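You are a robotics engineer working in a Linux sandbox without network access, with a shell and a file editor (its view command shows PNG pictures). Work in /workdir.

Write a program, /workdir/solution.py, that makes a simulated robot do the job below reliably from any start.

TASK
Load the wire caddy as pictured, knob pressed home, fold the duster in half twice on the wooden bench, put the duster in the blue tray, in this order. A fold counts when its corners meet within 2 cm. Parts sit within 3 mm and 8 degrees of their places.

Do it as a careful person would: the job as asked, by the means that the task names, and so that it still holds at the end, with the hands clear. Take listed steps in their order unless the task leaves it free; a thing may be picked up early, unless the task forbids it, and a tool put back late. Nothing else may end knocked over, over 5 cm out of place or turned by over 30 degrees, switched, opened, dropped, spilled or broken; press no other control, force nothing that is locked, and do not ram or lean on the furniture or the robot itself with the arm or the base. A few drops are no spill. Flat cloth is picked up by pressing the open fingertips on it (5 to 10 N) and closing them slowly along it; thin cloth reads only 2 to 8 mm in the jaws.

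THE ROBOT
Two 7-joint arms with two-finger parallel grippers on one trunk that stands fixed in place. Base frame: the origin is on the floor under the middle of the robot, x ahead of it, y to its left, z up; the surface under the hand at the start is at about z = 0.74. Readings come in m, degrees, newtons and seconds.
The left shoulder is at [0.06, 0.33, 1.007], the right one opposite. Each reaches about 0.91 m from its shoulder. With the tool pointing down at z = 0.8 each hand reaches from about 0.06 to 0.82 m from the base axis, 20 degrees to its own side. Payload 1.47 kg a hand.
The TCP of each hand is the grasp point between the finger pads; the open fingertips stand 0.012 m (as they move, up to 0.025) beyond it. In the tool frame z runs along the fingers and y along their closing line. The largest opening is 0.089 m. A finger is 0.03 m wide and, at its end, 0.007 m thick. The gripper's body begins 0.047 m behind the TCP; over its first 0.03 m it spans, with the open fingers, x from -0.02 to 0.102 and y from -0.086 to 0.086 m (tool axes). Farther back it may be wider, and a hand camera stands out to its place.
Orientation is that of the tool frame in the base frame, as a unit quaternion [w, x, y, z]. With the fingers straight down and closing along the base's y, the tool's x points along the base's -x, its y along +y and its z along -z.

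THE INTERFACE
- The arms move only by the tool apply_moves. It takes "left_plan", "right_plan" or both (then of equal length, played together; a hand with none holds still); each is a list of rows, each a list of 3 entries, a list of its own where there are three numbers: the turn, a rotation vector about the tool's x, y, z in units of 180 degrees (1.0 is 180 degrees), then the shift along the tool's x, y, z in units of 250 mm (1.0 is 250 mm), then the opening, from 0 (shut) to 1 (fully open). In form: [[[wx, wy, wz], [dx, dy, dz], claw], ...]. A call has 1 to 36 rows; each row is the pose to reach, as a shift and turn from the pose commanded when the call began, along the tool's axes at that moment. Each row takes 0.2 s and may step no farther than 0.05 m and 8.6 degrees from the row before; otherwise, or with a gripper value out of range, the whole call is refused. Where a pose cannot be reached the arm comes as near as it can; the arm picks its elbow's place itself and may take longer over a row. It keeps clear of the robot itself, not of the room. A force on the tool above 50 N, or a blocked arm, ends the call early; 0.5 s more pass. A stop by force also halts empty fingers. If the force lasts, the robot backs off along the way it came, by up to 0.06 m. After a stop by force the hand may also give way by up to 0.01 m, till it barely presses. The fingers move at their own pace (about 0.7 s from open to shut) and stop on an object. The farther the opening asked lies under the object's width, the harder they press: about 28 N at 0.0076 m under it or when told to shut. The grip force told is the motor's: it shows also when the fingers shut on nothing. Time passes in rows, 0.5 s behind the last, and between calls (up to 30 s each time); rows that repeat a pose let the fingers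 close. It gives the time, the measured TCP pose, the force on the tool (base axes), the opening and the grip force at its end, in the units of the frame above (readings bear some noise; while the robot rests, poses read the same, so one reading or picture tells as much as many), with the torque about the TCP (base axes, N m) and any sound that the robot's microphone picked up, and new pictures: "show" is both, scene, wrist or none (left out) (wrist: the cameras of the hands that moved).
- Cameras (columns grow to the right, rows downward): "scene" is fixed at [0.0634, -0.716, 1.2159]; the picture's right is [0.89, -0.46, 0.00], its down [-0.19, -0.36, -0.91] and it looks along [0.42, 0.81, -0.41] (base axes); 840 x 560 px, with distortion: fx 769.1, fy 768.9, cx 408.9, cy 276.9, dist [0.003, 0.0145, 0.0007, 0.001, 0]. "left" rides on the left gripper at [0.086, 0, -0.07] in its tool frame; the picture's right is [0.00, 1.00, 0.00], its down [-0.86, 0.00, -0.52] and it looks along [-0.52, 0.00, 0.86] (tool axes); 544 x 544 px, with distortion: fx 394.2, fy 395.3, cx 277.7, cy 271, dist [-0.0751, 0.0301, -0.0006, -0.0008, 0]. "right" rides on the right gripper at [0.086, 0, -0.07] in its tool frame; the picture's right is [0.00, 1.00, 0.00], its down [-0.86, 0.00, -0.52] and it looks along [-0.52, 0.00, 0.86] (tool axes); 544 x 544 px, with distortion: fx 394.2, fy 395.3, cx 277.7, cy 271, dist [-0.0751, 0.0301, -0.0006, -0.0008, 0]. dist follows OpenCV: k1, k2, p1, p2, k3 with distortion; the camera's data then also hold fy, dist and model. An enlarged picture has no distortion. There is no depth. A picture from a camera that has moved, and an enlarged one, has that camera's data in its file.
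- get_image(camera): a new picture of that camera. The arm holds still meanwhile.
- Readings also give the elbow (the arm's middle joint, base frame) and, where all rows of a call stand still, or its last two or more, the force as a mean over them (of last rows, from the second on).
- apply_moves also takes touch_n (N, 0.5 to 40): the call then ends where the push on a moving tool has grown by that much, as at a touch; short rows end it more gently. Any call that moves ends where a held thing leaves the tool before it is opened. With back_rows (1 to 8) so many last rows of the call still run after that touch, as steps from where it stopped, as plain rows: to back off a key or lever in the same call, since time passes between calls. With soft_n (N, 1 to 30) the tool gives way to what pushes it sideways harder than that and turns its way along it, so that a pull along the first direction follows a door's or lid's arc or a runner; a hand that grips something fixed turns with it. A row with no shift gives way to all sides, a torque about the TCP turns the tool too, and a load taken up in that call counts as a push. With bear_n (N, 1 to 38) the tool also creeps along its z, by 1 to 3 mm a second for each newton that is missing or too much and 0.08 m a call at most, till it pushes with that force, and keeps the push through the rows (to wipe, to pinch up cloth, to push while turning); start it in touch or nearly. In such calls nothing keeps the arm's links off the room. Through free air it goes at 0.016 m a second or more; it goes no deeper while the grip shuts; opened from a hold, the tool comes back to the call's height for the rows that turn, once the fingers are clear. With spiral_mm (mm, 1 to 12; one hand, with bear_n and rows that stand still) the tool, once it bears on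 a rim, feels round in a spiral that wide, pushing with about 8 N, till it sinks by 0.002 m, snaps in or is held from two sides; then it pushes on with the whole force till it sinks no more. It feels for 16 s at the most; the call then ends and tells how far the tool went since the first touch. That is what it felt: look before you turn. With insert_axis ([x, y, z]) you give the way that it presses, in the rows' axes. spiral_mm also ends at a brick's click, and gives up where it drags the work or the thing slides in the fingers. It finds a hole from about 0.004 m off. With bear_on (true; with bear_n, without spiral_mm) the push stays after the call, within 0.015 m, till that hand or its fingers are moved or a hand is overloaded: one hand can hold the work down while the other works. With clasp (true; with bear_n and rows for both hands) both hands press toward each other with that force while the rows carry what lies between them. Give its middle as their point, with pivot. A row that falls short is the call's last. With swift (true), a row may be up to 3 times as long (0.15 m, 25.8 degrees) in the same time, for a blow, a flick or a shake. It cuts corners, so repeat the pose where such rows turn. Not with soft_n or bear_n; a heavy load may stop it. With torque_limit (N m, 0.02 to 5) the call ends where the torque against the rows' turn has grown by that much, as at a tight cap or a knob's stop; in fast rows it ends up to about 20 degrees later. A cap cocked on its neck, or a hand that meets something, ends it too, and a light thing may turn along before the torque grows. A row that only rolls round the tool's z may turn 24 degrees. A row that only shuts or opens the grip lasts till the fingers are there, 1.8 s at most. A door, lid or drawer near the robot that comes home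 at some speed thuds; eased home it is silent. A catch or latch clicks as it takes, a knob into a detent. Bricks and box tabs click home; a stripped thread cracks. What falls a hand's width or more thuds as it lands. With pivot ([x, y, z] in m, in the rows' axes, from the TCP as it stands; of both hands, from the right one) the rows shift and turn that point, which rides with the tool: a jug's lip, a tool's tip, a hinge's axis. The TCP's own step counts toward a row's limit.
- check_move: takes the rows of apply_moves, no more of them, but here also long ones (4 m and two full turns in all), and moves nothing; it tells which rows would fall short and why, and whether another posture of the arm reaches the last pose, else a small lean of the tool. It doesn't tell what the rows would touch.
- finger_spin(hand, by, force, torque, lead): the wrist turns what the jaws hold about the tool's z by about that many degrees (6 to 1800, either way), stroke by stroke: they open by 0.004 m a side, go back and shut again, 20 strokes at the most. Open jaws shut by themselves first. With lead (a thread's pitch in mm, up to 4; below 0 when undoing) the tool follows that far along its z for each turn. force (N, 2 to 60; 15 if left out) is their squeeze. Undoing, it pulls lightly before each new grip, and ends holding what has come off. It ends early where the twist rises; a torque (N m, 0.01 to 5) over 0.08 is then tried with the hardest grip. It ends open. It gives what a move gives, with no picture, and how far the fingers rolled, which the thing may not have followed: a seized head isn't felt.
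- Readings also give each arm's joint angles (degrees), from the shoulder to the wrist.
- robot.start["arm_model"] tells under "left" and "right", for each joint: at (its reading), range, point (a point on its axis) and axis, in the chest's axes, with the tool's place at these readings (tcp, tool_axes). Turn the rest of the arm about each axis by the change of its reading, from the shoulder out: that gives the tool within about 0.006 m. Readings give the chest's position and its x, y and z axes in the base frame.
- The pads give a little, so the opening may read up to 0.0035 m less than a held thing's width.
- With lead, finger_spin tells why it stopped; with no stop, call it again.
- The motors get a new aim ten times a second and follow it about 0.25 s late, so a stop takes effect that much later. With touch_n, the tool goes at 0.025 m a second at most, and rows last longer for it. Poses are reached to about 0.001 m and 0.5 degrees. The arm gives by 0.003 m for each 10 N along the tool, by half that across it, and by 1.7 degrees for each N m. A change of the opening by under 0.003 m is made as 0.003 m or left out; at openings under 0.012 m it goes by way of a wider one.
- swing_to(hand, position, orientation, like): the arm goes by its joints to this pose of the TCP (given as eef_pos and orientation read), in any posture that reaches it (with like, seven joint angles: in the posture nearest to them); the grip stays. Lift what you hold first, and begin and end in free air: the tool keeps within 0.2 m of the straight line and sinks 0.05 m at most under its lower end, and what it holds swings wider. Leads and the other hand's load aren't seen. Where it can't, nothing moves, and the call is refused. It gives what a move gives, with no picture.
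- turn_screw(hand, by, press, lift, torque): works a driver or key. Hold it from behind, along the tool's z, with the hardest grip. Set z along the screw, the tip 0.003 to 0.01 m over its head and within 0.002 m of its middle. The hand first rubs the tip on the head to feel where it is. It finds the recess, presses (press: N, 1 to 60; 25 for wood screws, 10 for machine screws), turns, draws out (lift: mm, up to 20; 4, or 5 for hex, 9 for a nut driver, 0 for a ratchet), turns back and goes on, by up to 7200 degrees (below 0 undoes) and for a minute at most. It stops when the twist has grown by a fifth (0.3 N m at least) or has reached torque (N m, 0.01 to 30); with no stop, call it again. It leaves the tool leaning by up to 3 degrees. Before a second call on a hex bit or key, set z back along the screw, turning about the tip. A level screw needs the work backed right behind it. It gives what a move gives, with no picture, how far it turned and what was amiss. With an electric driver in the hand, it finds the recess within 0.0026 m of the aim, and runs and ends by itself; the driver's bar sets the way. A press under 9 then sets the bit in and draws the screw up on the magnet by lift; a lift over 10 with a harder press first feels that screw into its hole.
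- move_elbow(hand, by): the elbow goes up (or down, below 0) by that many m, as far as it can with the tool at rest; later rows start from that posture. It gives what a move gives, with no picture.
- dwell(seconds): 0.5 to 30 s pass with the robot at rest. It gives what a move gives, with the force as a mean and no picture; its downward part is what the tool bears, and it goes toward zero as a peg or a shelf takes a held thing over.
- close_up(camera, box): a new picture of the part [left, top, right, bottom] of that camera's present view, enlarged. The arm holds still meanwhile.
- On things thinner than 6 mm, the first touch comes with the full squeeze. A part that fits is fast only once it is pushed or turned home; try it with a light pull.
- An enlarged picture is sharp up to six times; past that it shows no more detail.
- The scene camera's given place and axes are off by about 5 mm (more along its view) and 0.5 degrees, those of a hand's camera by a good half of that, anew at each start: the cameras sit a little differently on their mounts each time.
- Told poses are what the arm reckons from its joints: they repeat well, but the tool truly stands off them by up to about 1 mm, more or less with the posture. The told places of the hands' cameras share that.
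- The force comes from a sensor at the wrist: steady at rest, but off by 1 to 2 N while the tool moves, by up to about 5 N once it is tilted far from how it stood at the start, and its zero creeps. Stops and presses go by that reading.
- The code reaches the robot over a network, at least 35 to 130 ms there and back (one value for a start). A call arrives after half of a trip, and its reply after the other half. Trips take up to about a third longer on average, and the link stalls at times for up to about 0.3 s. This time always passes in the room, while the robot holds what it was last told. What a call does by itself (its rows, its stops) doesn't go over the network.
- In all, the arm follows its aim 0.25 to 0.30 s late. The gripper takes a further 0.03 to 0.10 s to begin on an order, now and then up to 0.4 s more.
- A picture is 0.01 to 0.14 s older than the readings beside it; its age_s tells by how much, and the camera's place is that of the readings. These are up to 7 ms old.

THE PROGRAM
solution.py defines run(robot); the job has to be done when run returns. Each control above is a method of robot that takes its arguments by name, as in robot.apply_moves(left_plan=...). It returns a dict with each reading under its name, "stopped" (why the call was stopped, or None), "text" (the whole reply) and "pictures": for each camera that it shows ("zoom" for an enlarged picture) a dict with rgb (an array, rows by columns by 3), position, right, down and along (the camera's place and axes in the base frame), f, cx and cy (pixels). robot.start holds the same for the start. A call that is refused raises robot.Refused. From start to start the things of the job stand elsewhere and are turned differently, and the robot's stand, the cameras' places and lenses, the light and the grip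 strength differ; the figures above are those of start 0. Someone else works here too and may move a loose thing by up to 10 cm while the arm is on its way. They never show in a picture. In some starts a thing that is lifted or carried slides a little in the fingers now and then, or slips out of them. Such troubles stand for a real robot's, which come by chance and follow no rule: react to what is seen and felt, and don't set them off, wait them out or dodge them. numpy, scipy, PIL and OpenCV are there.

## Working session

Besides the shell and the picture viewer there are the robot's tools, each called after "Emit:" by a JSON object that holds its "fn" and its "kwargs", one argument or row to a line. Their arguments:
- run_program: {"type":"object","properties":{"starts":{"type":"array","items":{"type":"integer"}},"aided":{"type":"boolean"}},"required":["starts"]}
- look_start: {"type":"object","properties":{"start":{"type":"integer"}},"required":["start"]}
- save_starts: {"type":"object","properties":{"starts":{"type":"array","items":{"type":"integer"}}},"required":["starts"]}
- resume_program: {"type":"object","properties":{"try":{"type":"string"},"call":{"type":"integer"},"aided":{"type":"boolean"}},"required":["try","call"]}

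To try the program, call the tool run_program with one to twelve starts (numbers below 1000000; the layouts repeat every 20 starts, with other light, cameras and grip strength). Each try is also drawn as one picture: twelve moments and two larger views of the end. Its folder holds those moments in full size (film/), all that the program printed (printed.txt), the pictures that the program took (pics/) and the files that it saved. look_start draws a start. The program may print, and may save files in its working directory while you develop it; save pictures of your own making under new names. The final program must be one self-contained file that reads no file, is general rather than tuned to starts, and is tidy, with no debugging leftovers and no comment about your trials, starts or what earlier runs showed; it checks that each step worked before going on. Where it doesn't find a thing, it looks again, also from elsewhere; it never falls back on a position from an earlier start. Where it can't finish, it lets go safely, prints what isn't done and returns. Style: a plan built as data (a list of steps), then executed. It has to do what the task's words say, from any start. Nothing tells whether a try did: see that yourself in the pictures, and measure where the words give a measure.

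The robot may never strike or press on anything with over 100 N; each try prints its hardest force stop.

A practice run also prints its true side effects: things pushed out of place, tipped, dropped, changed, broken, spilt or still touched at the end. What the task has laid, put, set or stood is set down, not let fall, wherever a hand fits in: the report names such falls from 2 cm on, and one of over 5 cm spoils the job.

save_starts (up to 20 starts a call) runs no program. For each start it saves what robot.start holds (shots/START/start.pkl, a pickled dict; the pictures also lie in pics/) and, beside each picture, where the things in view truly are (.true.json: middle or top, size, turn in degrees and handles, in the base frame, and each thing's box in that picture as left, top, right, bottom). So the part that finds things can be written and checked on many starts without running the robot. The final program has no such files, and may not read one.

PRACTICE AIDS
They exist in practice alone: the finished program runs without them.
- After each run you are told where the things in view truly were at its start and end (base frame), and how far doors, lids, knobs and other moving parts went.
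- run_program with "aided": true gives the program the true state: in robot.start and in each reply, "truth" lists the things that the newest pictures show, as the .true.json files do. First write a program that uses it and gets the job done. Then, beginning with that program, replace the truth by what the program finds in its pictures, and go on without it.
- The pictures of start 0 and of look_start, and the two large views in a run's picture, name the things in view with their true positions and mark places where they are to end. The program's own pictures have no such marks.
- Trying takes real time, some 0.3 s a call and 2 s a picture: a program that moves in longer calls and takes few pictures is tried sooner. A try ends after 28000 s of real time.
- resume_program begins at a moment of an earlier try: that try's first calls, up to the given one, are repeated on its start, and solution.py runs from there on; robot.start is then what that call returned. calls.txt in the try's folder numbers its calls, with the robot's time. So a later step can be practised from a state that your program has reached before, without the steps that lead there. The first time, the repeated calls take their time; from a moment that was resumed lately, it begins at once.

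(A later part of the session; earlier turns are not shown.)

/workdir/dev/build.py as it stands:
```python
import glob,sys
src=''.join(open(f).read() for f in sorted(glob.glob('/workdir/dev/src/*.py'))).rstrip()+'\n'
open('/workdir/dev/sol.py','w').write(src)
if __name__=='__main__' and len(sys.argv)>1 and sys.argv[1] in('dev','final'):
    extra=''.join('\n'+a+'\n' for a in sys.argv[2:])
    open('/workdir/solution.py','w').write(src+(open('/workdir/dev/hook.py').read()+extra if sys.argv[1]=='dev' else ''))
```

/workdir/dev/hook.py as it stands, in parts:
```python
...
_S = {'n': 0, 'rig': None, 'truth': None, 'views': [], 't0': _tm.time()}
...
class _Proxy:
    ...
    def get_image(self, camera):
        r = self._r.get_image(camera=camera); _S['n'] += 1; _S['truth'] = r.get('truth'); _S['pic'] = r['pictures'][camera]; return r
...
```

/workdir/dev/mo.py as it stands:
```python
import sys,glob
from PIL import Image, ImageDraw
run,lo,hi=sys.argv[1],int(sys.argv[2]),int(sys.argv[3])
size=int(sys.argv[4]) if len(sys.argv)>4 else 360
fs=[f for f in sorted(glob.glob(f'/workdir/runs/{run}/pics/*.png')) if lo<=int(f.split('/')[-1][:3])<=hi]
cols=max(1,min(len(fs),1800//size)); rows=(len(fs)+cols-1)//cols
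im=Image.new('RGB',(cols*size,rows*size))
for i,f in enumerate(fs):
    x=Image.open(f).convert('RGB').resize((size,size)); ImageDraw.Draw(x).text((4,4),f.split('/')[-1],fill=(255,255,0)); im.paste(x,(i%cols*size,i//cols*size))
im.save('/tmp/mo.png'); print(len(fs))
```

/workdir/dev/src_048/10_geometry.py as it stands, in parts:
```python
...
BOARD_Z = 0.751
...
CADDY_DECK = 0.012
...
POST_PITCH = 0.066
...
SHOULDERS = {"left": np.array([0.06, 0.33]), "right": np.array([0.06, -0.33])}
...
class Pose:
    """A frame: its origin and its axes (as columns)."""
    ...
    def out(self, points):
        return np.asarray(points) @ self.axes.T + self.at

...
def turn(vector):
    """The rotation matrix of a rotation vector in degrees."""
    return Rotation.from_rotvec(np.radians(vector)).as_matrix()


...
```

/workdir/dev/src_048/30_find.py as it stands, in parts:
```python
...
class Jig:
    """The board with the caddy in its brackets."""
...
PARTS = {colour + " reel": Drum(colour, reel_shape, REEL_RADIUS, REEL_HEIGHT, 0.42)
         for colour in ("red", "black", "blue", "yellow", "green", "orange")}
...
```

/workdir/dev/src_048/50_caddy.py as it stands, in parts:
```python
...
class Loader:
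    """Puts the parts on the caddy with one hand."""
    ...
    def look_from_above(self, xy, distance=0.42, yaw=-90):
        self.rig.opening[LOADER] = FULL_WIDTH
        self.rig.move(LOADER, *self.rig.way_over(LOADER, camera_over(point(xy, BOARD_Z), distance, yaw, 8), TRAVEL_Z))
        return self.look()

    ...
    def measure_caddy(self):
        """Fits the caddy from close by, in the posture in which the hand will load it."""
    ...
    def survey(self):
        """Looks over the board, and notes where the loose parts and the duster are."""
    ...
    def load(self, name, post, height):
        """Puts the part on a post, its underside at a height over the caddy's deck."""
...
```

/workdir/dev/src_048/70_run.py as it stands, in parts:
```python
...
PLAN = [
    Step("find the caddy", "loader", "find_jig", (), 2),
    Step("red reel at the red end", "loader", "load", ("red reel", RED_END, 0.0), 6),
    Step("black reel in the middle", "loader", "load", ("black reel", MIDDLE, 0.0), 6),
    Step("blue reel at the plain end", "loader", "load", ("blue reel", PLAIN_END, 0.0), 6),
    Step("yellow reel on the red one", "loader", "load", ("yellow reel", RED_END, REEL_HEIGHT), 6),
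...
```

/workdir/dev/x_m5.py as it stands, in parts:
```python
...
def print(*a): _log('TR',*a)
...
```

View /tmp/mo.png

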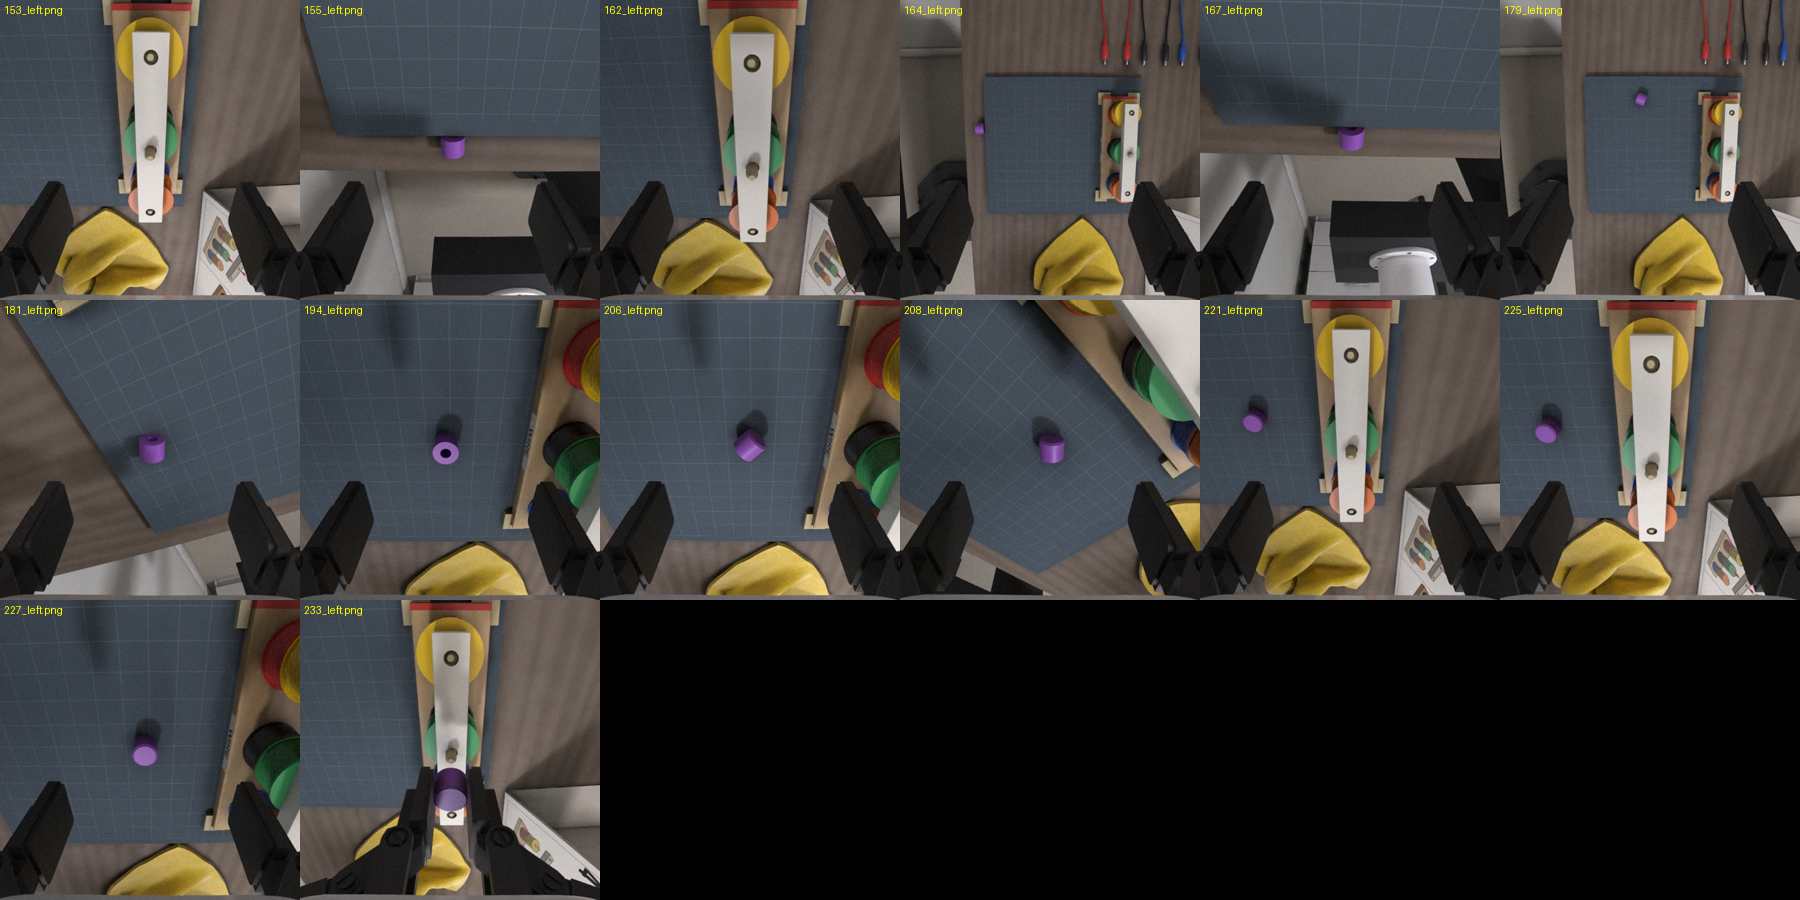

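```bash
cd /workdir; awk '/STEP knob on/,/STEP knob pressed/' runs/043_start303/log.txt | cut -c1-210; sed -n 112,125p runs/048_start423/calls.txt | tr '\n' ';'; diff dev/src_043/50_caddy.py dev/src/50_caddy.py | head -220
```

```text
 274.9 === STEP knob on the middle post real 522
 276.7    mv l <520.3 403.2 1068.3 y-90 l23.3,-0.2> F[0.5, -0.3, 0.2] w88.8 J-43,-5,43  
 276.7 find purple V34 <553.7 416.8 761.2 y174 l24.2,83.2> err [0.7 1.8 0.2] tilt 90 r0.52
 276.7 best_grip knob -> <549.9 417.9 780.7 y-16 l0.0,0.0>
 281.2    mv l <548.6 417.0 835.4 y-16 l-0.5,0.1> F[0.5, -0.1, 0.2] w88.8 J-44,18,35  
 281.2 find purple V35 <552.5 415.4 762.3 y-48 l-26.6,-85.0> err [-0.5  0.4  1.3] tilt 90 r0.75
 281.2 best_grip knob -> <544.8 417.8 781.8 y163 l0.0,0.0>
 289.2    mv l <545.0 418.1 837.5 y163 l0.4,0.3> F[0.4, -0.5, 0.3] w88.8 J-67,28,61  
 289.2 find purple V36 (554.4 415.2 762.0 h72.3 l25.7,85.6) err [1.4 0.2 1. ] tilt 90 r0.58
 289.2 best_grip knob -> <546.7 417.5 781.5 y163 l0.0,0.0>
 291.9    mv l <546.9 417.6 806.2 y163 l-0.1,0.0> F[0.5, -0.2, 0.0] w34.0 J-63,31,56  
 293.7    mv l <547.2 417.9 781.3 y163 l-0.1,0.0> F[0.4, -0.4, 0.1] w34.0 J-60,34,52 {'touch_n': 5} 
 296.2    fg l <547.2 418.0 781.5 y163 l-0.1,0.0> F[0.4, -0.4, 0.0] w19.1 J-60,34,52  
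 298.2    mv l <546.3 416.9 890.5 y163 l-0.0,-0.2> F[0.3, -0.4, 0.0] w19.1 J-72,22,67  
 298.2 take knob -> <7.7 0.0 19.5 y149 l0.2,-89.4>
 298.2 reaches  left <550.1 375.2 890.0 y-90 l65.0,0.0> <550.1 375.2 764.1 y-90 l65.0,0.0> -> True
 302.3    mv l <548.8 392.0 890.2 y-132 l39.6,-0.4> F[0.8, 0.3, -0.7] w7.9 J-33,20,46  stopped in row 10 (left hand): the held thing left the tool; the commanded pose is now the heard:thud
 309.1    mv l <549.7 377.8 777.0 y-95 l62.3,-0.1> F[0.4, 0.2, 0.2] w7.9 J-9,44,31 {'touch_n': 3} stopped in row 31 (left hand): the force on the tool changed by as much as was asked; the 
 311.0    fg l <549.5 377.5 777.4 y-94 l62.8,0.1> F[0.6, -0.3, -0.3] w34.0 J-8,44,31  
 313.7    mv l <549.7 350.8 889.4 y-94 l62.8,0.1> F[0.3, 0.0, -0.6] w34.0 J-9,32,36  
 313.7 set_down knob -> None
 315.5    mv l <519.4 401.9 1067.6 y-90 l23.1,-0.1> F[0.5, -0.2, -0.2] w88.8 J-33,-4,34  
 315.5 find purple V37 (515.1 461.5 761.3 h40.0 l69.0,52.6) err [-0.9  2.5  0.3] tilt 90 r0.58
 315.5 best_grip knob -> <517.6 458.3 780.8 y127 l0.0,0.0>
 321.6    mv l <517.5 458.7 836.0 y127 l0.0,0.0> F[0.7, -0.4, 0.3] w88.8 J-40,12,25  
 321.6 find purple V38 (516.6 459.2 761.8 h37.2 l70.7,54.7) err [0.6 0.2 0.8] tilt 90 r0.61
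 321.6 best_grip knob -> <519.1 456.0 781.3 y128 l0.0,0.0>
 323.9    mv l <519.0 455.7 806.2 y128 l0.1,-0.1> F[0.2, -0.4, -0.5] w33.7 J-39,16,23  
 325.6    mv l <518.8 456.2 781.2 y128 l0.0,0.0> F[0.4, -0.4, -0.2] w33.7 J-37,20,22 {'touch_n': 5} 
 327.8    fg l <518.7 456.2 781.3 y128 l0.1,-0.1> F[0.3, -0.4, 0.0] w19.5 J-37,20,22  
 329.7    mv l <518.5 456.6 890.0 y128 l0.0,0.0> F[0.4, -0.2, -0.1] w19.5 J-40,7,25  
 329.7 take knob -> <-3.6 -0.0 19.5 y128 l0.1,-89.3>
 329.7 reaches  left <538.7 384.7 890.0 y-135 l46.0,-46.0> <538.7 384.7 774.4 y-135 l46.0,-46.0> -> True
 335.2    mv l <539.7 384.5 796.5 y-135 l45.7,-46.1> F[-0.3, 0.1, -0.7] w19.5 J-29,24,40  
 337.4    mv l <538.6 384.7 775.8 y-135 l46.3,-45.8> F[-0.7, 0.5, 0.3] w19.5 J-27,29,38 {'touch_n': 3} stopped in row 7 (left hand): the force on the tool changed by as much as was asked; the c
 339.1    fg l <538.5 384.6 775.7 y-135 l46.3,-45.8> F[-0.2, 0.3, -0.6] w34.3 J-27,29,38  
 341.2    mv l <519.4 365.8 889.9 y-135 l46.3,-45.8> F[-0.5, 0.2, -1.0] w34.3 J-31,0,45  
 341.2 set_down knob -> None
 341.2 best_grip knob -> <550.0 396.2 779.5 y-90 l0.0,0.0>
 344.5    mv l <549.8 395.7 834.0 y-90 l0.0,0.2> F[0.4, 0.0, 0.1] w88.8 J-37,17,31  
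 344.5 find purple V39 (545.4 392.3 760.0 h-2.3 l0.4,-0.1) err [0.4 0.3 1. ] tilt 0 r0.72
 344.5 best_grip knob -> <545.4 392.3 780.0 y-90 l0.0,0.0>
 347.0    mv l <545.8 392.2 805.5 y-90 l0.0,0.0> F[0.3, -0.3, 0.1] w34.0 J-36,20,29  
 348.9    mv l <545.1 392.4 780.4 y-90 l0.0,0.2> F[0.5, -0.3, 0.2] w34.0 J-34,23,27 {'touch_n': 5} 
 351.5    fg l <545.8 392.4 780.3 y-90 l0.0,0.0> F[0.4, -0.4, 0.2] w20.1 J-34,23,27  
 353.4    mv l <545.4 392.3 890.2 y-90 l0.1,-0.1> F[0.3, -0.2, -0.2] w20.1 J-37,10,30  
 353.4 take knob -> <-0.1 -0.0 20.3 y-87 l-0.1,0.4>
 354.9    mv l <645.1 396.4 886.6 y-90 l-0.4,-0.1> F[0.4, -0.4, 0.0] w20.1 J-30,30,29  
 354.9 measure_hold knob -> <-0.6 0.0 20.4 y-88 l-0.1,0.7>
 366.6    mv l <644.3 398.5 869.4 y-90 l-1.0,-0.0> F[0.3, 0.0, 0.2] w20.1 J-30,31,29  
 368.2    mv l <645.1 396.9 856.0 y-90 l-0.9,-0.1> F[0.4, -0.3, 1.2] w20.1 J-30,32,28 {'touch_n': 7} stopped in row 4 (left hand): the force on the tool changed by as much as was asked; the c
 368.2 lower_onto knob -> True
 369.9    fg l <644.8 397.7 855.9 y-90 l-1.1,0.1> F[0.3, -0.4, 0.3] w33.7 J-30,32,28  
 371.2    mv l <644.8 397.6 890.4 y-90 l-1.0,-0.0> F[0.4, -0.4, 0.1] w33.7 J-30,29,28  
 371.2 put_on knob -> True
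 372.6    mv l <645.0 396.9 889.4 y-90 l0.1,0.4> F[0.4, -0.4, 0.0] w88.8 J-29,30,28  
 372.6 rise_over knob -> 0.003596
 372.6 load knob -> None
 372.6 === STEP knob pressed home real 683
112 191.6 s apply_moves;113 193.0 s apply_moves;114 193.9 s apply_moves;115 194.0 s get_image;116 195.8 s apply_moves;117 195.9 s get_image;118 197.4 s apply_moves;119 199.0 s apply_moves;120 201.2 s apply_moves;121 203.0 s apply_moves;122 204.2 s apply_moves;123 204.2 s get_image;124 208.3 s apply_moves;125 210.3 s apply_moves;11c11,13
< UPRIGHT_REACH = 0.70
---
> UPRIGHT_REACH = 0.68
> REEL_YAWS, KNOB_YAWS = {0: 0, 180: 0}, {0: 0, 180: 0.006, 90: 0.009, -90: 0.009}
> FAR_TILTS = (8, 15, 22, 29, 36)
31c33
<         self.cloth = np.zeros((0, 3))
---
>         self.cloth, self.bumps = np.zeros((0, 3)), []
72c74
<             caddy = max((fit_shape([view], shape, seed, [0.004, 0.004, 0.0015], LEVEL + [1.5]) for seed in seeds),
---
>             caddy = max((fit_shape(view, shape, seed, [0.004, 0.004, 0.0015], LEVEL + [1.5]) for seed in seeds),
86,87c88,89
<     def note(self, name, view, middle, half):
<         """Looks for the part round a point, and notes its pose if the view shows it."""
---
>     def sight(self, name, view, middle, half):
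>         """The part's pose near a point, or None if the view does not show it there."""
90d91
<             self.places[name] = pose
96,100c97,101
<         view = self.look_from_above(self.jig.board.at - X * 0.02)
<         for name in PARTS:
<             if name not in self.loaded:
<                 self.note(name, view, self.jig.board.at, 0.36)
<         plan = Map(view, self.jig.board.at, 0.36, BENCH_Z + 0.012, 0.004)
---
>         middle = self.jig.board.at
>         view = self.look_from_above(middle - X * 0.02)
>         found = {name: self.sight(name, view, middle, 0.36) for name in PARTS if name not in self.loaded}
>         self.places.update({name: pose for name, pose in found.items() if pose is not None})
>         plan = Map(view, middle, 0.36, BENCH_Z + 0.012, 0.004)
103,104c104,105
<         for name, pose in self.places.items():
<             self.cloth = self.cloth[length(self.cloth - pose.at) > 0.036 * (name == "yellow reel")]
---
>         if "yellow reel" in self.places:
>             self.cloth = self.cloth[length(self.cloth - self.places["yellow reel"].at) > 0.036]
107c108
<         """Where the part is, looking over the board and round it if that is not known."""
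---
>         """Where the part is, looking over the board and round it if that is not known. It is then struck off."""
109a111,112
>         if name in self.places:
>             return self.places.pop(name)
111,116c114,118
<             if name not in self.places:
<                 middle = self.jig.board.at + [x, y, 0]
<                 self.note(name, self.look_from_above(middle, yaw=yaw), middle, 0.33)
<         if name not in self.places:
<             raise Setback(f"the {name} is not in sight")
<         return self.places[name]
---
>             middle = self.jig.board.at + [x, y, 0]
>             pose = self.sight(name, self.look_from_above(middle, yaw=yaw), middle, 0.33)
>             if pose is not None:
>                 return pose
>         raise Setback(f"the {name} is not in sight")
120c122
<     def fixtures(self, but=None):
---
>     def fixtures(self):
122,126c124,125
<         back = self.jig.caddy.at[0] + 0.06
<         leaflet = [[back + 0.36 * z, self.jig.caddy.at[1] - y, BENCH_Z + z]
<                    for y in np.arange(0, 0.5, 0.02) for z in np.arange(0, 0.27, 0.02)]
<         parts = [pose.out(PARTS[name].cloud) for name, pose in self.places.items() if name != but]
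<         return np.concatenate([self.jig.posts, self.jig.edge, leaflet] + parts)
---
>         parts = [pose.out(PARTS[name].cloud) for name, pose in self.places.items()]
>         return np.concatenate([self.jig.posts, self.jig.edge, self.jig.leaflet] + parts)
128,129c127,129
<     def obstacles(self, but):
<         return np.concatenate([self.fixtures(but), self.cloth])
---
>     def obstacles(self):
>         """The fixtures, the duster, and the places where a fingertip has met something unseen."""
>         return np.concatenate([self.fixtures(), self.cloth] + self.bumps)
144,151c144,149
<     def low_grips(part, pose, yaws, slants):
<         """Hand poses whose fingertips go just past the part's middle, each with a cost."""
<         below = part.radius if 50 < pose.tilt < 150 else part.height / 2
<         for yaw, slant, depth in product(yaws, slants, (0.55 * below, 0.3 * below)):
<             axes = turn(Z * yaw) @ turn(Y * slant) @ DOWN
<             for offset in (0.004, 0, 0.008, -0.004, -0.008):
<                 yield (Pose(pose.at + axes @ [offset, 0, depth - tip_reach(part.width)], axes),
<                        0.3 * abs(offset - 0.004) - 0.6 * depth + 0.004 * axes[2, 0])
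---
>     def low_grips(part, pose, stances):
>         """Hand poses in these stances whose fingertips go just past the part's middle, each with a cost."""
>         below = part.radius if pose.lying else part.height / 2
>         for (axes, cost), share, offset in product(stances, (0.55, 0.3), (0.004, 0, 0.008, -0.004, -0.008)):
>             yield (Pose(pose.at + axes @ [offset, 0, share * below - tip_reach(part.width)], axes),
>                    cost + 0.3 * abs(offset - 0.004) - 0.6 * share * below + 0.004 * axes[2, 0])
153,165c151,154
<     def grips(self, name, pose):
<         """Hand poses that could take the part, each with a cost."""
<         part, outward = PARTS[name], pose.at[:2] - SHOULDERS[LOADER]
<         reach, yaw = tip_reach(part.width), heading(-pose.axes[:, 2]) if 50 < pose.tilt < 150 else None
<         if length(outward) > UPRIGHT_REACH and name != "top bar":
<             skew = 0 if yaw is None else square_to(yaw - heading(outward))
<             yield from self.low_grips(part, pose, [heading(-outward) + skew], (25, 35, 45, 55))
<             return
<         if pose.tilt > 50:
<             yaw = -90 if yaw is None else yaw
<             yield from self.low_grips(part, pose, [yaw] if name == "knob" else [yaw, yaw + 180], (-15, 0))
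<             return
<         lean = lean_of(pose.axes[:, 2]) * (pose.tilt > 5)
---
>     @staticmethod
>     def deep_grips(name, pose):
>         """Hand poses whose fingertips go nearly to the foot of a standing or leaning part, each with a cost."""
>         part, lean = PARTS[name], lean_of(pose.axes[:, 2]) * (pose.tilt > 5)
171,175c160,177
<         for axes, cost in stances:
<             for lift in (0.0035, 0.006, 0.009):
<                 for offset in (0, 0.0035, -0.0035, 0.007, -0.007):
<                     hand = Pose(pose.at + axes @ [offset, 0, part.height / 2 - lift - reach], axes)
<                     yield hand, cost + 0.4 * abs(offset) + 0.6 * lift + abs(wrist_yaw(LOADER, hand) + 90) * 1e-5
---
>         for (axes, cost), lift, offset in product(stances, (0.0035, 0.006, 0.009), (0, 0.0035, -0.0035, 0.007, -0.007)):
>             hand = Pose(pose.at + axes @ [offset, 0, part.height / 2 - lift - tip_reach(part.width)], axes)
>             yield hand, cost + 0.4 * abs(offset) + 0.6 * lift + abs(wrist_yaw(LOADER, hand) + 90) * 1e-5
> 
>     def grips(self, name, pose):
>         """Hand poses that could take the part, each with a cost. Far out, the fingers may point outward."""
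>         part, outward = PARTS[name], point(pose.at[:2] - SHOULDERS[LOADER], 0)
>         facing = heading(-pose.axes[:, 2]) if pose.lying else -90
>         yaws = [(facing + skew, cost) for skew, cost in (KNOB_YAWS if name == "knob" else REEL_YAWS).items()]
>         if pose.tilt > 50:
>             yield from self.low_grips(part, pose, [(turn(Z * yaw) @ turn(Y * slant) @ DOWN, cost)
>                                                    for yaw, cost in yaws for slant in (-15, 0)])
>         else:
>             yield from self.deep_grips(name, pose)
>         if length(outward) > UPRIGHT_REACH and name != "top bar":
>             yaws = yaws if pose.lying else [(heading(-outward) + skew, 0.006) for skew in (0, 25, -25)]
>             yield from self.low_grips(part, pose, [(tool_axes(yaw, pointing(unit(outward), tilt)), cost + tilt * 1e-4)
>                                                    for yaw, cost in yaws for tilt in FAR_TILTS])
178,179c180,182
<         obstacles, width = self.obstacles(name), PARTS[name].width + FINGER_ROOM
<         grips = [(hand, cost + 0.05 * (not wrist_free(LOADER, hand))
---
>         """The grip with the best balance of room and cost."""
>         obstacles, width = self.obstacles(), PARTS[name].width + FINGER_ROOM
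>         grips = [(hand, cost + 0.05 * (abs(wrist_roll(LOADER, hand)) > 152)
185c188,189
<                 room = self.clearance(hand, width, obstacles)
---
>                 room = min(self.clearance(hand, width, obstacles),
>                            self.clearance(along_fingers(hand, -HOVER), FULL_WIDTH, obstacles))
189c193,195
<         return best
---
>         if self.clearance(best, width, self.fixtures()) < -0.008 or strain(LOADER, best) > 0.015:
>             raise Setback(f"the hand cannot get at the {name}")
>         return in_reach(LOADER, best)
197c203,204
<         grip = self.best_grip(name, self.locate(name))
---
>         pose = self.locate(name)
>         grip = self.best_grip(name, pose)
200,202c207,208
<             close = rig.is_at(LOADER, hover, 0.03)
<             rig.travel(LOADER, hover, 0 if close else TRAVEL_Z)
<             pose = self.note(name, self.look(), self.places.pop(name).at, 0.13)
---
>             rig.travel(LOADER, hover, 0 if rig.is_at(LOADER, hover, 0.03) else TRAVEL_Z)
>             pose = self.sight(name, self.look(), pose.at, 0.13)
211d216
<         del self.places[name]
212a218,219
>             self.bumps.append(rig.pose(LOADER).out([[0, way * (rig.opening[LOADER] / 2 + 0.005), tip_reach(part.width)]
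>                                                     for way in (1, -1)]))
217c224
<         held, self.sightings[name] = rig.pose(LOADER).inverse() * pose, []
---
>         held, self.sightings[name], self.bumps = rig.pose(LOADER).inverse() * pose, [], []
238c245
<         poses = [fit_shape([view], part.shape, seed, [0.003, 0.0006, 0.003], [1.5, 5, 1.5], view.tool.axes,
---
>         poses = [fit_shape(view, part.shape, seed, [0.003, 0.0006, 0.003], [1.5, 5, 1.5], view.tool.axes,
257c264
<         self.rig.move(LOADER, clear, clear.at_height(max(TRAVEL_Z, clear.at[2])), step=0.025)
---
>         self.rig.move(LOADER, clear, clear.at_least(TRAVEL_Z), step=0.025)
261c268
<         part, rig, obstacles = PARTS[name], self.rig, self.obstacles(name)
---
>         part, rig, obstacles = PARTS[name], self.rig, self.obstacles()
273,275c280,283
<                 choices.append((min(free, 0.035) + 3 * min(room, 0.015) - 0.05 * length(spot - self.jig.board.at), hand))
<         choices = [hand for _, hand in sorted(choices, key=lambda choice: -choice[0])[:12]]
<         hand = next((hand for hand in choices if rig.reaches(LOADER, *rig.way_over(LOADER, hand, TRAVEL_Z))), choices[0])
---
>                 merit = min(free, 0.035) + 3 * min(room, 0.015) - 0.05 * length(spot - self.jig.board.at)
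>                 choices.append((merit, hand))
>         best = [hand for _, hand in sorted(choices, key=lambda choice: -choice[0])[:12]]
>         hand = next((hand for hand in best if rig.reaches(LOADER, *rig.way_over(LOADER, hand, TRAVEL_Z))), best[0])
327,328c335,336
<         poses = [fit_shape([view], part.shape, Pose(seat + Z * rise, self.jig.caddy.axes), [0.001, 0.001, 0.002], [2, 2, 1])
<                  for rise in (0, 0.003, 0.006, 0.009)]
---
>         seeds = [Pose(seat + Z * rise, self.jig.caddy.axes) for rise in (0, 0.003, 0.006, 0.009)]
>         poses = [fit_shape(view, part.shape, seed, [0.001, 0.001, 0.002], [2, 2, 1]) for seed in seeds]
369a378
>         rig.unwind(LOADER, PARKED[LOADER])
```

```bash
cd /workdir; cat > dev/x_res.py <<'E'
_gr=get_ready
def get_ready(rig):
    pics=rig.robot.start.setdefault('pictures',{})
    for side in SHOULDERS:
        if side not in pics: pics[side]=rig.robot.get_image(camera=side)['pictures'][side]
    _gr(rig)
def pretend(self, n):
    self.look_from_above((0.51,0.37),0.48)
    b=[t for t in _S['truth'] if t['name']=='wire caddy board'][0]['centre']
    self.jig=Jig(Pose([b[0]+0.1055,b[1],BOARD_Z],turn(Z*90)))
    for s in FULL[1:1+n]:
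        name,post,h=s.arguments
        self.loaded[name]=np.array([post*POST_PITCH,0,CADDY_DECK+h+PARTS[name].height/2])
        self.places[name]=Pose(self.jig.caddy.out(self.loaded[name]),self.jig.caddy.axes)
    self.survey(); self.measure_caddy()
Loader.pretend=pretend
FULL=PLAN
E
cd dev; python3 build.py dev "$(cat x_res.py)" "PLAN=[Step('pretend','loader','pretend',(7,),1)]+[s._replace(attempts=2) for s in PLAN[8:10]]"; grep -n "wire caddy board" ../shots/0/pics/000_left.true.json | head -2
```

```text
1:{"time_s": 0.0, "things": [{"name": "wire reel", "centre": [0.408, 0.529, 0.763], "size": [0.044, 0.042, 0.024], "yaw": -90.0, "tilt": 0, "foot_top_z": [0.751, 0.775], "box": [359, 116, 409, 166]}, {"name": "wire reel", "centre": [0.424, 0.344, 0.763], "size": [0.044, 0.042, 0.024], "yaw": -171.0, "tilt": 0, "foot_top_z": [0.751, 0.775], "box": [177, 132, 224, 181]}, {"name": "wire reel", "centre": [0.281, 0.517, 0.76], "size": [0.044, 0.042, 0.024], "yaw": -162.0, "tilt": 25, "foot_top_z": [0.738, 0.782], "box": [359, -12, 417, 26]}, {"name": "wire reel", "centre": [0.398, 0.469, 0.763], "size": [0.044, 0.042, 0.024], "yaw": -6.0, "tilt": 0, "foot_top_z": [0.751, 0.775], "box": [302, 105, 349, 156]}, {"name": "wire reel", "centre": [0.321, 0.338, 0.763], "size": [0.044, 0.042, 0.024], "yaw": 103.0, "tilt": 0, "foot_top_z": [0.751, 0.775], "box": [156, 13, 211, 71]}, {"name": "wire reel", "centre": [0.328, 0.445, 0.763], "size": [0.044, 0.042, 0.024], "yaw": -90.0, "tilt": 0, "foot_top_z": [0.751, 0.775], "box": [278, 23, 329, 79]}, {"name": "top bar", "centre": [0.469, 0.467, 0.758], "size": [0.16, 0.022, 0.014], "yaw": -90.0, "tilt": 0, "foot_top_z": [0.751, 0.765], "box": [244, 184, 394, 209]}, {"name": "knob", "centre": [0.355, 0.397, 0.759], "size": [0.02, 0.02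, 0.017], "yaw": -98.0, "tilt": 0, "foot_top_z": [0.751, 0.768], "box": [240, 70, 262, 95]}, {"name": "duster", "centre": [0.46, 0.151, 0.758], "corners": [[0.389, 0.206, 0.752], [0.417, 0.067, 0.764], [0.565, 0.093, 0.743], [0.481, 0.3, 0.746]], "top_z": 0.801, "own_corners": [[0.4, 0.165, 0.743], [0.442, 0.083, 0.743], [0.553, 0.069, 0.743], [0.481, 0.3, 0.746]], "lies_open": 0.44, "box": [-5, 112, 171, 275]}, {"name": "wooden bench", "top": [0.645, 0.165, 0.74], "size": [1.34, 0.79], "yaw": -90.0}, {"name": "blue tray", "top": [0.39, -0.197, 0.744], "size": [0.203, 0.203], "yaw": -88.0}, {"name": "wire caddy leaflet", "centre": [0.725, 0.152, 0.873], "size": [0.42, 0.193, 0.265], "yaw": -89.0, "tilt": 0, "foot_top_z": [0.74, 1.005], "box": [-5, 305, 240, 554]}, {"name": "wire caddy board", "centre": [0.44, 0.445, 0.748], "size": [0.27, 0.3, 0.017], "yaw": -90.0, "tilt": 0, "foot_top_z": [0.74, 0.757], "box": [150, 3, 457, 286]}, {"name": "wire caddy", "centre": [0.545, 0.445, 0.793], "size": [0.196, 0.064, 0.085], "yaw": -90.0, "tilt": 0, "foot_top_z": [0.751, 0.836], "box": [211, 231, 384, 297]}, {"name": "blue tray", "centre": [0.39, -0.197, 0.752], "size": [0.215, 0.215, 0.025], "yaw": -88.0, "tilt": 0, "foot_top_z": [0.74, 0.765]}, {"name": "red plug", "centre": [0.519, 0.626, 0.746], "size": [0.012, 0.012, 0.045], "yaw": -1.0, "tilt": 90, "foot_top_z": [0.74, 0.752], "box": [429, 229, 468, 240]}]}
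```

Emit:
{"fn": "resume_program", "kwargs": {
  "try": "048_start423",
  "call": 115,
  "aided": true
}}

```text
start 423: the program ran to its end; ended at 257 s after 40 calls; force stops 0; side effects: none; picture: runs/049_start423/film.png
truly, at the start (base frame, m): wire reel middle [0.463, 0.492, 0.763], turned 175.0 degrees; wire reel middle [0.508, 0.311, 0.763], turned -90.0 degrees; wire reel middle [0.379, 0.515, 0.759], turned 121.0 degrees; wire reel middle [0.508, 0.395, 0.763], turned -90.0 degrees; wire reel middle [0.432, 0.283, 0.763], turned -178.0 degrees; wire reel middle [0.381, 0.372, 0.76], turned 90.0 degrees; top bar middle [0.569, 0.417, 0.758], turned -90.0 degrees; knob middle [0.381, 0.433, 0.75], turned -89.0 degrees; duster middle [0.56, 0.101, 0.758], its own corners [[0.5, 0.115, 0.743], [0.542, 0.033, 0.743], [0.653, 0.019, 0.743], [0.581, 0.25, 0.746]], 44% lying open; wooden bench top [0.745, 0.115, 0.74], turned -90.0 degrees; blue tray top [0.481, -0.267, 0.744], turned -93.0 degrees; wire caddy board middle [0.54, 0.395, 0.748], turned -90.0 degrees; red plug middle [0.619, 0.576, 0.746], turned -1.0 degrees; wire caddy middle [0.645, 0.395, 0.793], turned -90.0 degrees; red plug middle [0.661, 0.576, 0.746], turned -179.0 degrees; red lead middle [0.64, 0.658, 0.743]
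truly, at the end (base frame, m): wire reel middle [0.646, 0.462, 0.775], turned 175.0 degrees; wire reel middle [0.646, 0.395, 0.775], turned -50.0 degrees; wire reel middle [0.645, 0.33, 0.775], turned -162.0 degrees; wire reel middle [0.645, 0.461, 0.799], turned -90.0 degrees; wire reel middle [0.645, 0.395, 0.799], turned -178.0 degrees; wire reel middle [0.645, 0.33, 0.799], turned 171.0 degrees; top bar middle [0.578, 0.418, 0.758], turned -85.0 degrees; knob middle [0.555, 0.402, 0.759], turned 129.0 degrees; duster middle [0.56, 0.101, 0.758], its own corners [[0.5, 0.115, 0.743], [0.542, 0.033, 0.743], [0.653, 0.019, 0.743], [0.581, 0.25, 0.746]], 44% lying open; wooden bench top [0.745, 0.115, 0.74], turned -90.0 degrees; blue tray top [0.481, -0.267, 0.744], turned -93.0 degrees; wire caddy board middle [0.54, 0.395, 0.748], turned -90.0 degrees; wire caddy middle [0.645, 0.395, 0.793], turned -90.0 degrees; black plug middle [0.736, 0.576, 0.746], turned -179.0 degrees; blue plug middle [0.769, 0.576, 0.746], turned -1.0 degrees; black lead middle [0.715, 0.658, 0.743]
Stopped, because the fingers met something beside the knob. Not done: knob on the middle post; knob pressed home.
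```

```bash
cd /workdir; cut -c1-220 runs/049_start423/log.txt; python3 dev/mo.py 048_start423 127 159 300
```

```text
 194.9    SWING r <534.3 -330.0 1127.7 y180 l-0.1,-23.2> F[0.3, 0.1, 0.0] w88.8 J20,-19,-17,117,-8,58  
 194.9 find_mount -> (86.2 -0.7 -72.6 h90.2 l-0.0,-31.1)
 196.7    SWING l <510.0 385.0 1127.5 y-90 l23.3,-0.1> F[1.0, 0.3, -0.3] w88.4 J-4,-4,9,98,-22,88  
 196.7 find_mount -> (90.2 0.3 -70.0 h90.0 l-0.0,-31.0)
 196.7 === STEP pretend real 309
 197.8    mv l <509.9 384.7 1128.0 y-90 l23.0,0.1> F[1.2, 0.1, -0.6] w88.4 J-4,-4,9,98,-22,88  
 198.9    mv l <520.5 401.1 1068.8 y-90 l23.5,0.0> F[0.6, 0.1, 0.3] w88.4 J-5,-3,7,106,-23,78  
 198.9 find purple V5 <384.8 434.8 760.7 y12 l0.8,-79.1> err [ 3.8  1.8 10.7] tilt 90 r0.50
 201.5    mv l <645.3 394.2 869.4 y-90 l-0.2,0.2> F[-0.6, 0.3, 0.0] w88.4 J-15,28,11,95,-6,57  
 201.5 caddy (645.5 395.0 751.0 h90.0 l0.0,0.0) [[0.645 0.395 0.793]]
 201.5 === STEP knob on the middle post real 319
 201.5 best_grip knob -> <388.8 434.8 780.2 y-179 l0.0,0.0>
 206.2    mv l <389.6 434.8 835.4 y-180 l0.0,-0.1> F[-0.2, 0.2, -0.2] w88.4 J-28,-10,11,152,3,37  
 206.2 find purple V7 <382.5 433.3 750.0 y11 l2.0,-89.2> err [1.5 0.3 0. ] tilt 90 r0.65
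 206.2 best_grip knob -> <379.9 433.2 770.9 y-179 l-0.3,15.0>
 208.4    mv l <385.2 433.2 794.9 y-179 l-0.1,14.8> F[0.1, 0.1, 0.0] w33.6 J-29,4,13,142,-6,48  
 210.0    mv l <382.2 433.1 778.3 y-179 l-0.7,14.9> F[-0.6, 0.4, 0.3] w33.6 J-29,6,12,142,-7,45 {'touch_n': 5} stopped in row 5 (left hand): the force on the tool changed by as much as was asked; the c
 210.0 !! take SETBACK the fingers met something beside the knob
 211.8    fg l <382.4 433.0 778.5 y-179 l-0.6,15.1> F[-0.3, 0.8, 0.1] w47.2 J-29,6,12,142,-7,45  
 213.6    mv l <390.1 433.4 890.4 y-179 l-0.6,14.9> F[-0.7, 0.4, 0.3] w47.2 J-28,-6,12,135,-2,65  
 213.6 !! FAILED Setback('the fingers met something beside the knob')
 213.6 === STEP knob on the middle post real 334
 216.9    mv l <645.3 395.5 869.4 y-90 l-0.0,0.3> F[-0.5, 0.4, -0.2] w88.4 J-15,28,10,94,-6,57  
 216.9 caddy (645.5 395.0 751.0 h90.0 l0.0,0.0) [[0.645 0.395 0.793]]
 220.5    mv l <520.3 400.7 1068.1 y-90 l23.2,-0.2> F[0.8, 0.4, -0.2] w88.4 J-7,-3,10,107,-23,78  
 220.5 find purple V9 <382.7 434.1 750.1 y11 l2.3,-87.8> err [1.7 1.1 0.1] tilt 90 r0.46
 220.5 best_grip knob -> <380.0 434.1 771.0 y-179 l-0.4,15.0>
 225.7    mv l <394.6 434.7 824.7 y-178 l-0.2,15.2> F[-0.5, 0.5, -0.3] w88.4 J-9,2,-5,138,-4,54  
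 225.7 find purple V10 <383.3 433.5 750.4 y172 l-3.7,81.4> err [2.3 0.5 0.4] tilt 90 r0.44
 225.7 best_grip knob -> <387.3 433.7 772.4 y-177 l0.0,0.0>
 228.1    mv l <386.8 433.6 798.2 y-177 l-0.1,-0.2> F[-0.1, 0.7, 0.1] w33.6 J-10,-4,-7,154,0,29  
 230.1    mv l <387.2 433.9 775.2 y-177 l-0.1,-0.2> F[-0.5, 0.2, 1.3] w33.6 J-10,0,-7,155,0,24 {'touch_n': 5} stopped in row 6 (left hand): the force on the tool changed by as much as was asked; the c
 232.2    fg l <387.6 433.4 776.6 y-177 l0.0,-0.1> F[-1.3, 0.3, 4.0] w18.0 J-10,0,-7,155,0,25  
 234.0    mv l <387.4 434.0 888.6 y-177 l0.1,0.0> F[-0.4, 0.2, -0.1] w17.2 J-10,-18,-6,149,-2,49  
 234.0 take knob -> (-4.4 -0.0 26.1 h51.5 l0.0,-81.6)
 234.0 reaches  left <535.0 379.5 890.0 y-135 l46.0,-46.0> <535.0 379.5 777.0 y-135 l46.0,-46.0> -> True
 239.2    mv l <534.6 379.8 798.9 y-135 l45.8,-45.9> F[2.6, 0.3, 0.9] w17.2 J-45,33,57,144,-122,78  
 240.8    mv l <535.9 379.8 787.4 y-135 l45.9,-45.9> F[2.5, 0.8, 0.5] w5.2 J-43,35,55,144,-123,80 {'touch_n': 3} stopped in row 5 (left hand): the force on the tool changed by as much as was asked; the c
 242.6    fg l <535.3 378.9 787.7 y-135 l45.9,-45.9> F[2.5, 0.9, 0.7] w34.4 J-43,35,55,144,-123,80  
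 244.5    mv l <515.5 359.7 890.1 y-135 l45.9,-45.9> F[2.5, 0.6, 0.6] w34.4 J-65,-4,80,148,-99,49  
 244.5 set_down knob -> None
 246.9    mv l <520.1 401.8 1068.0 y-90 l23.0,-0.2> F[1.3, 0.4, -0.2] w88.8 J-40,-5,40,107,-20,77  
 246.9 find purple V11 <557.0 403.1 763.3 y178 l-5.5,-8.4> err [2.  1.1 4.3] tilt 180 r0.70
 246.9 best_grip knob -> <557.0 412.2 781.9 y-90 l-15.0,-0.0>
 249.8    mv l <557.2 427.2 835.9 y-90 l-15.0,-0.0> F[-0.7, 0.4, 0.7] w88.8 J-47,22,33,114,2,49  
 249.8 find purple V12 <555.6 406.4 762.6 y-176 l0.0,-1.6> err [0.6 4.4 3.6] tilt 180 r0.78
 249.8 best_grip knob -> <555.6 415.5 781.2 y-90 l-15.0,-0.0>
 251.9    mv l <555.3 422.4 804.7 y-90 l-15.0,-0.0> F[-0.5, 0.4, 0.8] w33.6 J-45,25,31,116,1,45  
 253.5    mv l <555.9 418.1 792.0 y-90 l-14.6,-0.3> F[-1.9, 0.4, 3.2] w33.6 J-44,27,31,117,1,42 {'touch_n': 5} stopped in row 5 (left hand): the force on the tool changed by as much as was asked; the c
 253.5 !! take SETBACK the fingers met something beside the knob
 255.3    fg l <555.5 418.4 791.6 y-90 l-15.0,-0.2> F[-0.7, 0.6, 0.6] w47.6 J-44,27,31,117,1,42  
 257.0    mv l <555.2 426.1 890.0 y-90 l-15.0,-0.2> F[-0.8, 0.4, 0.2] w47.6 J-46,16,32,112,6,57  
 257.0 !! FAILED Setback('the fingers met something beside the knob')
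 257.0 === END real 402
7
```

View /tmp/mo.png

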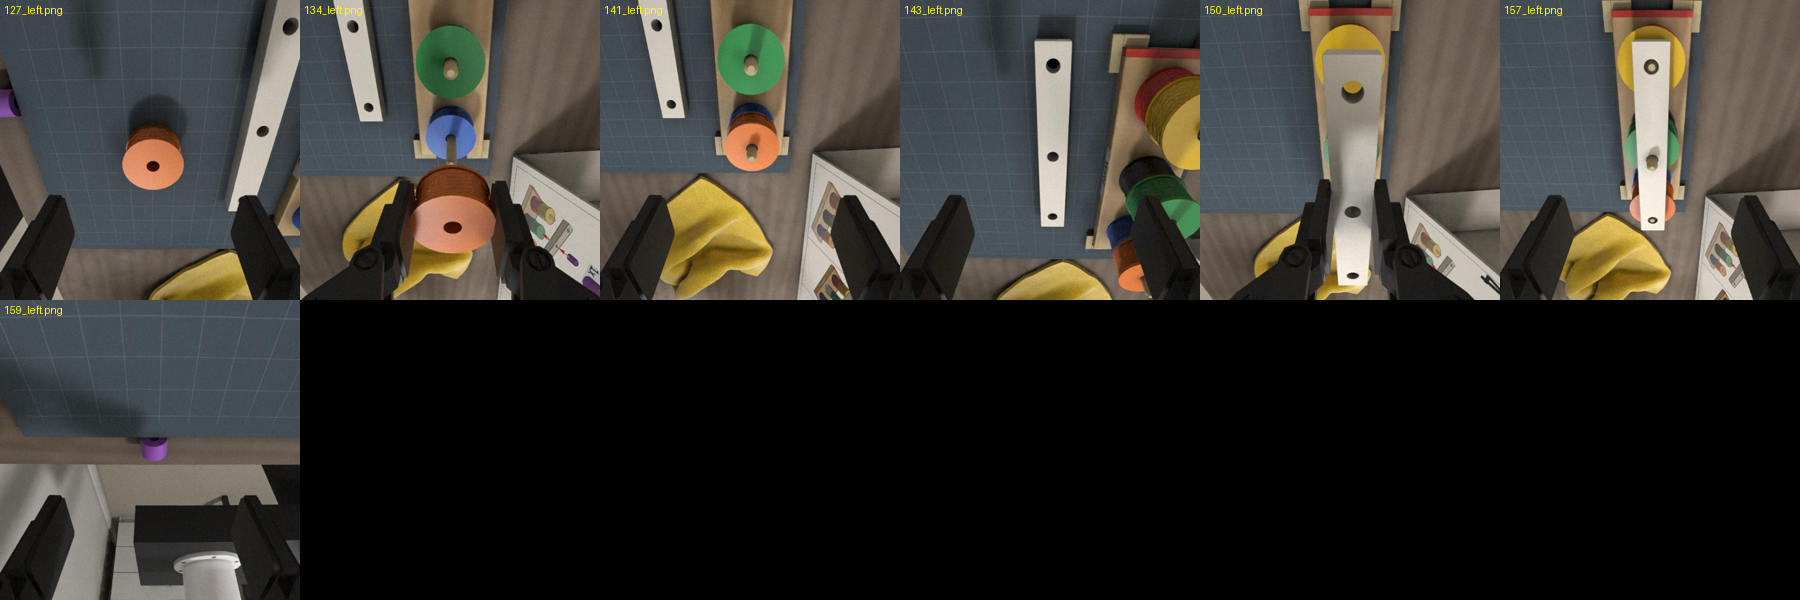

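```bash
cd /workdir; python3 dev/mo.py 048_start415 205 400 256; for d in runs/0[34]*; do n=${d##*start}; if [ $((n%20)) = 15 -o $((n%20)) = 16 ] && [ -f $d/log.txt ]; then echo $d $(grep -B1 " scoop .*->" $d/log.txt | grep -o " w[0-9.]* ") $(grep FAILED $d/log.txt | grep -i "duster\|fold" | cut -c1-90 | tr '\n' ' '); fi; done; python3 - <<'E'
import pickle
s=pickle.load(open('/workdir/shots/0/start.pkl','rb'))
m=s['arm_model']['left']
print(m if not isinstance(m,dict) else {k:(v if k!='joints' else [(j['range']) for j in v]) for k,v in m.items()})
E
```

```text
38
runs/031_start196 w6.8 w8.8 w10.4 w6.8 w6.8 w6.8
runs/031_start216 w10.4 w8.8 w8.5 w8.5 w8.5 w8.5
runs/036_start236 w7.9 w12.9
runs/037_start256 w7.2 w8.8 w13.2 125.5 !! FAILED Setback('the upper half of the duster reaches beyond the lower one') 160.8 !! FAILED Undone('the first fold is not even') 162.5 !! FAILED Undone('the duster does not lie flat')
runs/040_start276 w7.2 w13.2
runs/042_start295 w8.0 w12.7
runs/042_start296 w8.4 w13.2
runs/044_start335
runs/044_start336
runs/045_start335
runs/046_start335
{'at': [-30.2, -23.51, 11.88, 117.8, 4.73, 85.27, 160.35], 'range': [[-175.0, 175.0], [-116.0, 118.0], [-175.0, 175.0], [-3.0, 181.0], [-175.0, 175.0], [-95.0, 178.0], [-175.0, 175.0]], 'point': [[0.06, 0.33, 0.0], [0.06, 0.33, 0.0], [-0.041, 0.2712, 0.2687], [0.0052, 0.2856, 0.2892], [0.3347, 0.3966, 0.3379], [0.3347, 0.3966, 0.3379], [0.4063, 0.4222, 0.2409]], 'axis': [[0.0, 0.0, -1.0], [-0.503, 0.8643, 0.0], [0.3447, 0.2006, -0.917], [-0.3291, 0.9407, 0.0821], [-0.9384, -0.3355, 0.0824], [-0.3366, 0.9416, -0.0001], [-0.0001, 0.0, 1.0]], 'slides': [False, False, False, False, False, False, False], 'tcp': [0.4063, 0.4222, 0.0911], 'tool_axes': [[-1.0, -0.0004, -0.0001], [-0.0004, 1.0, 0.0], [0.0001, 0.0,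 -1.0]]}
```

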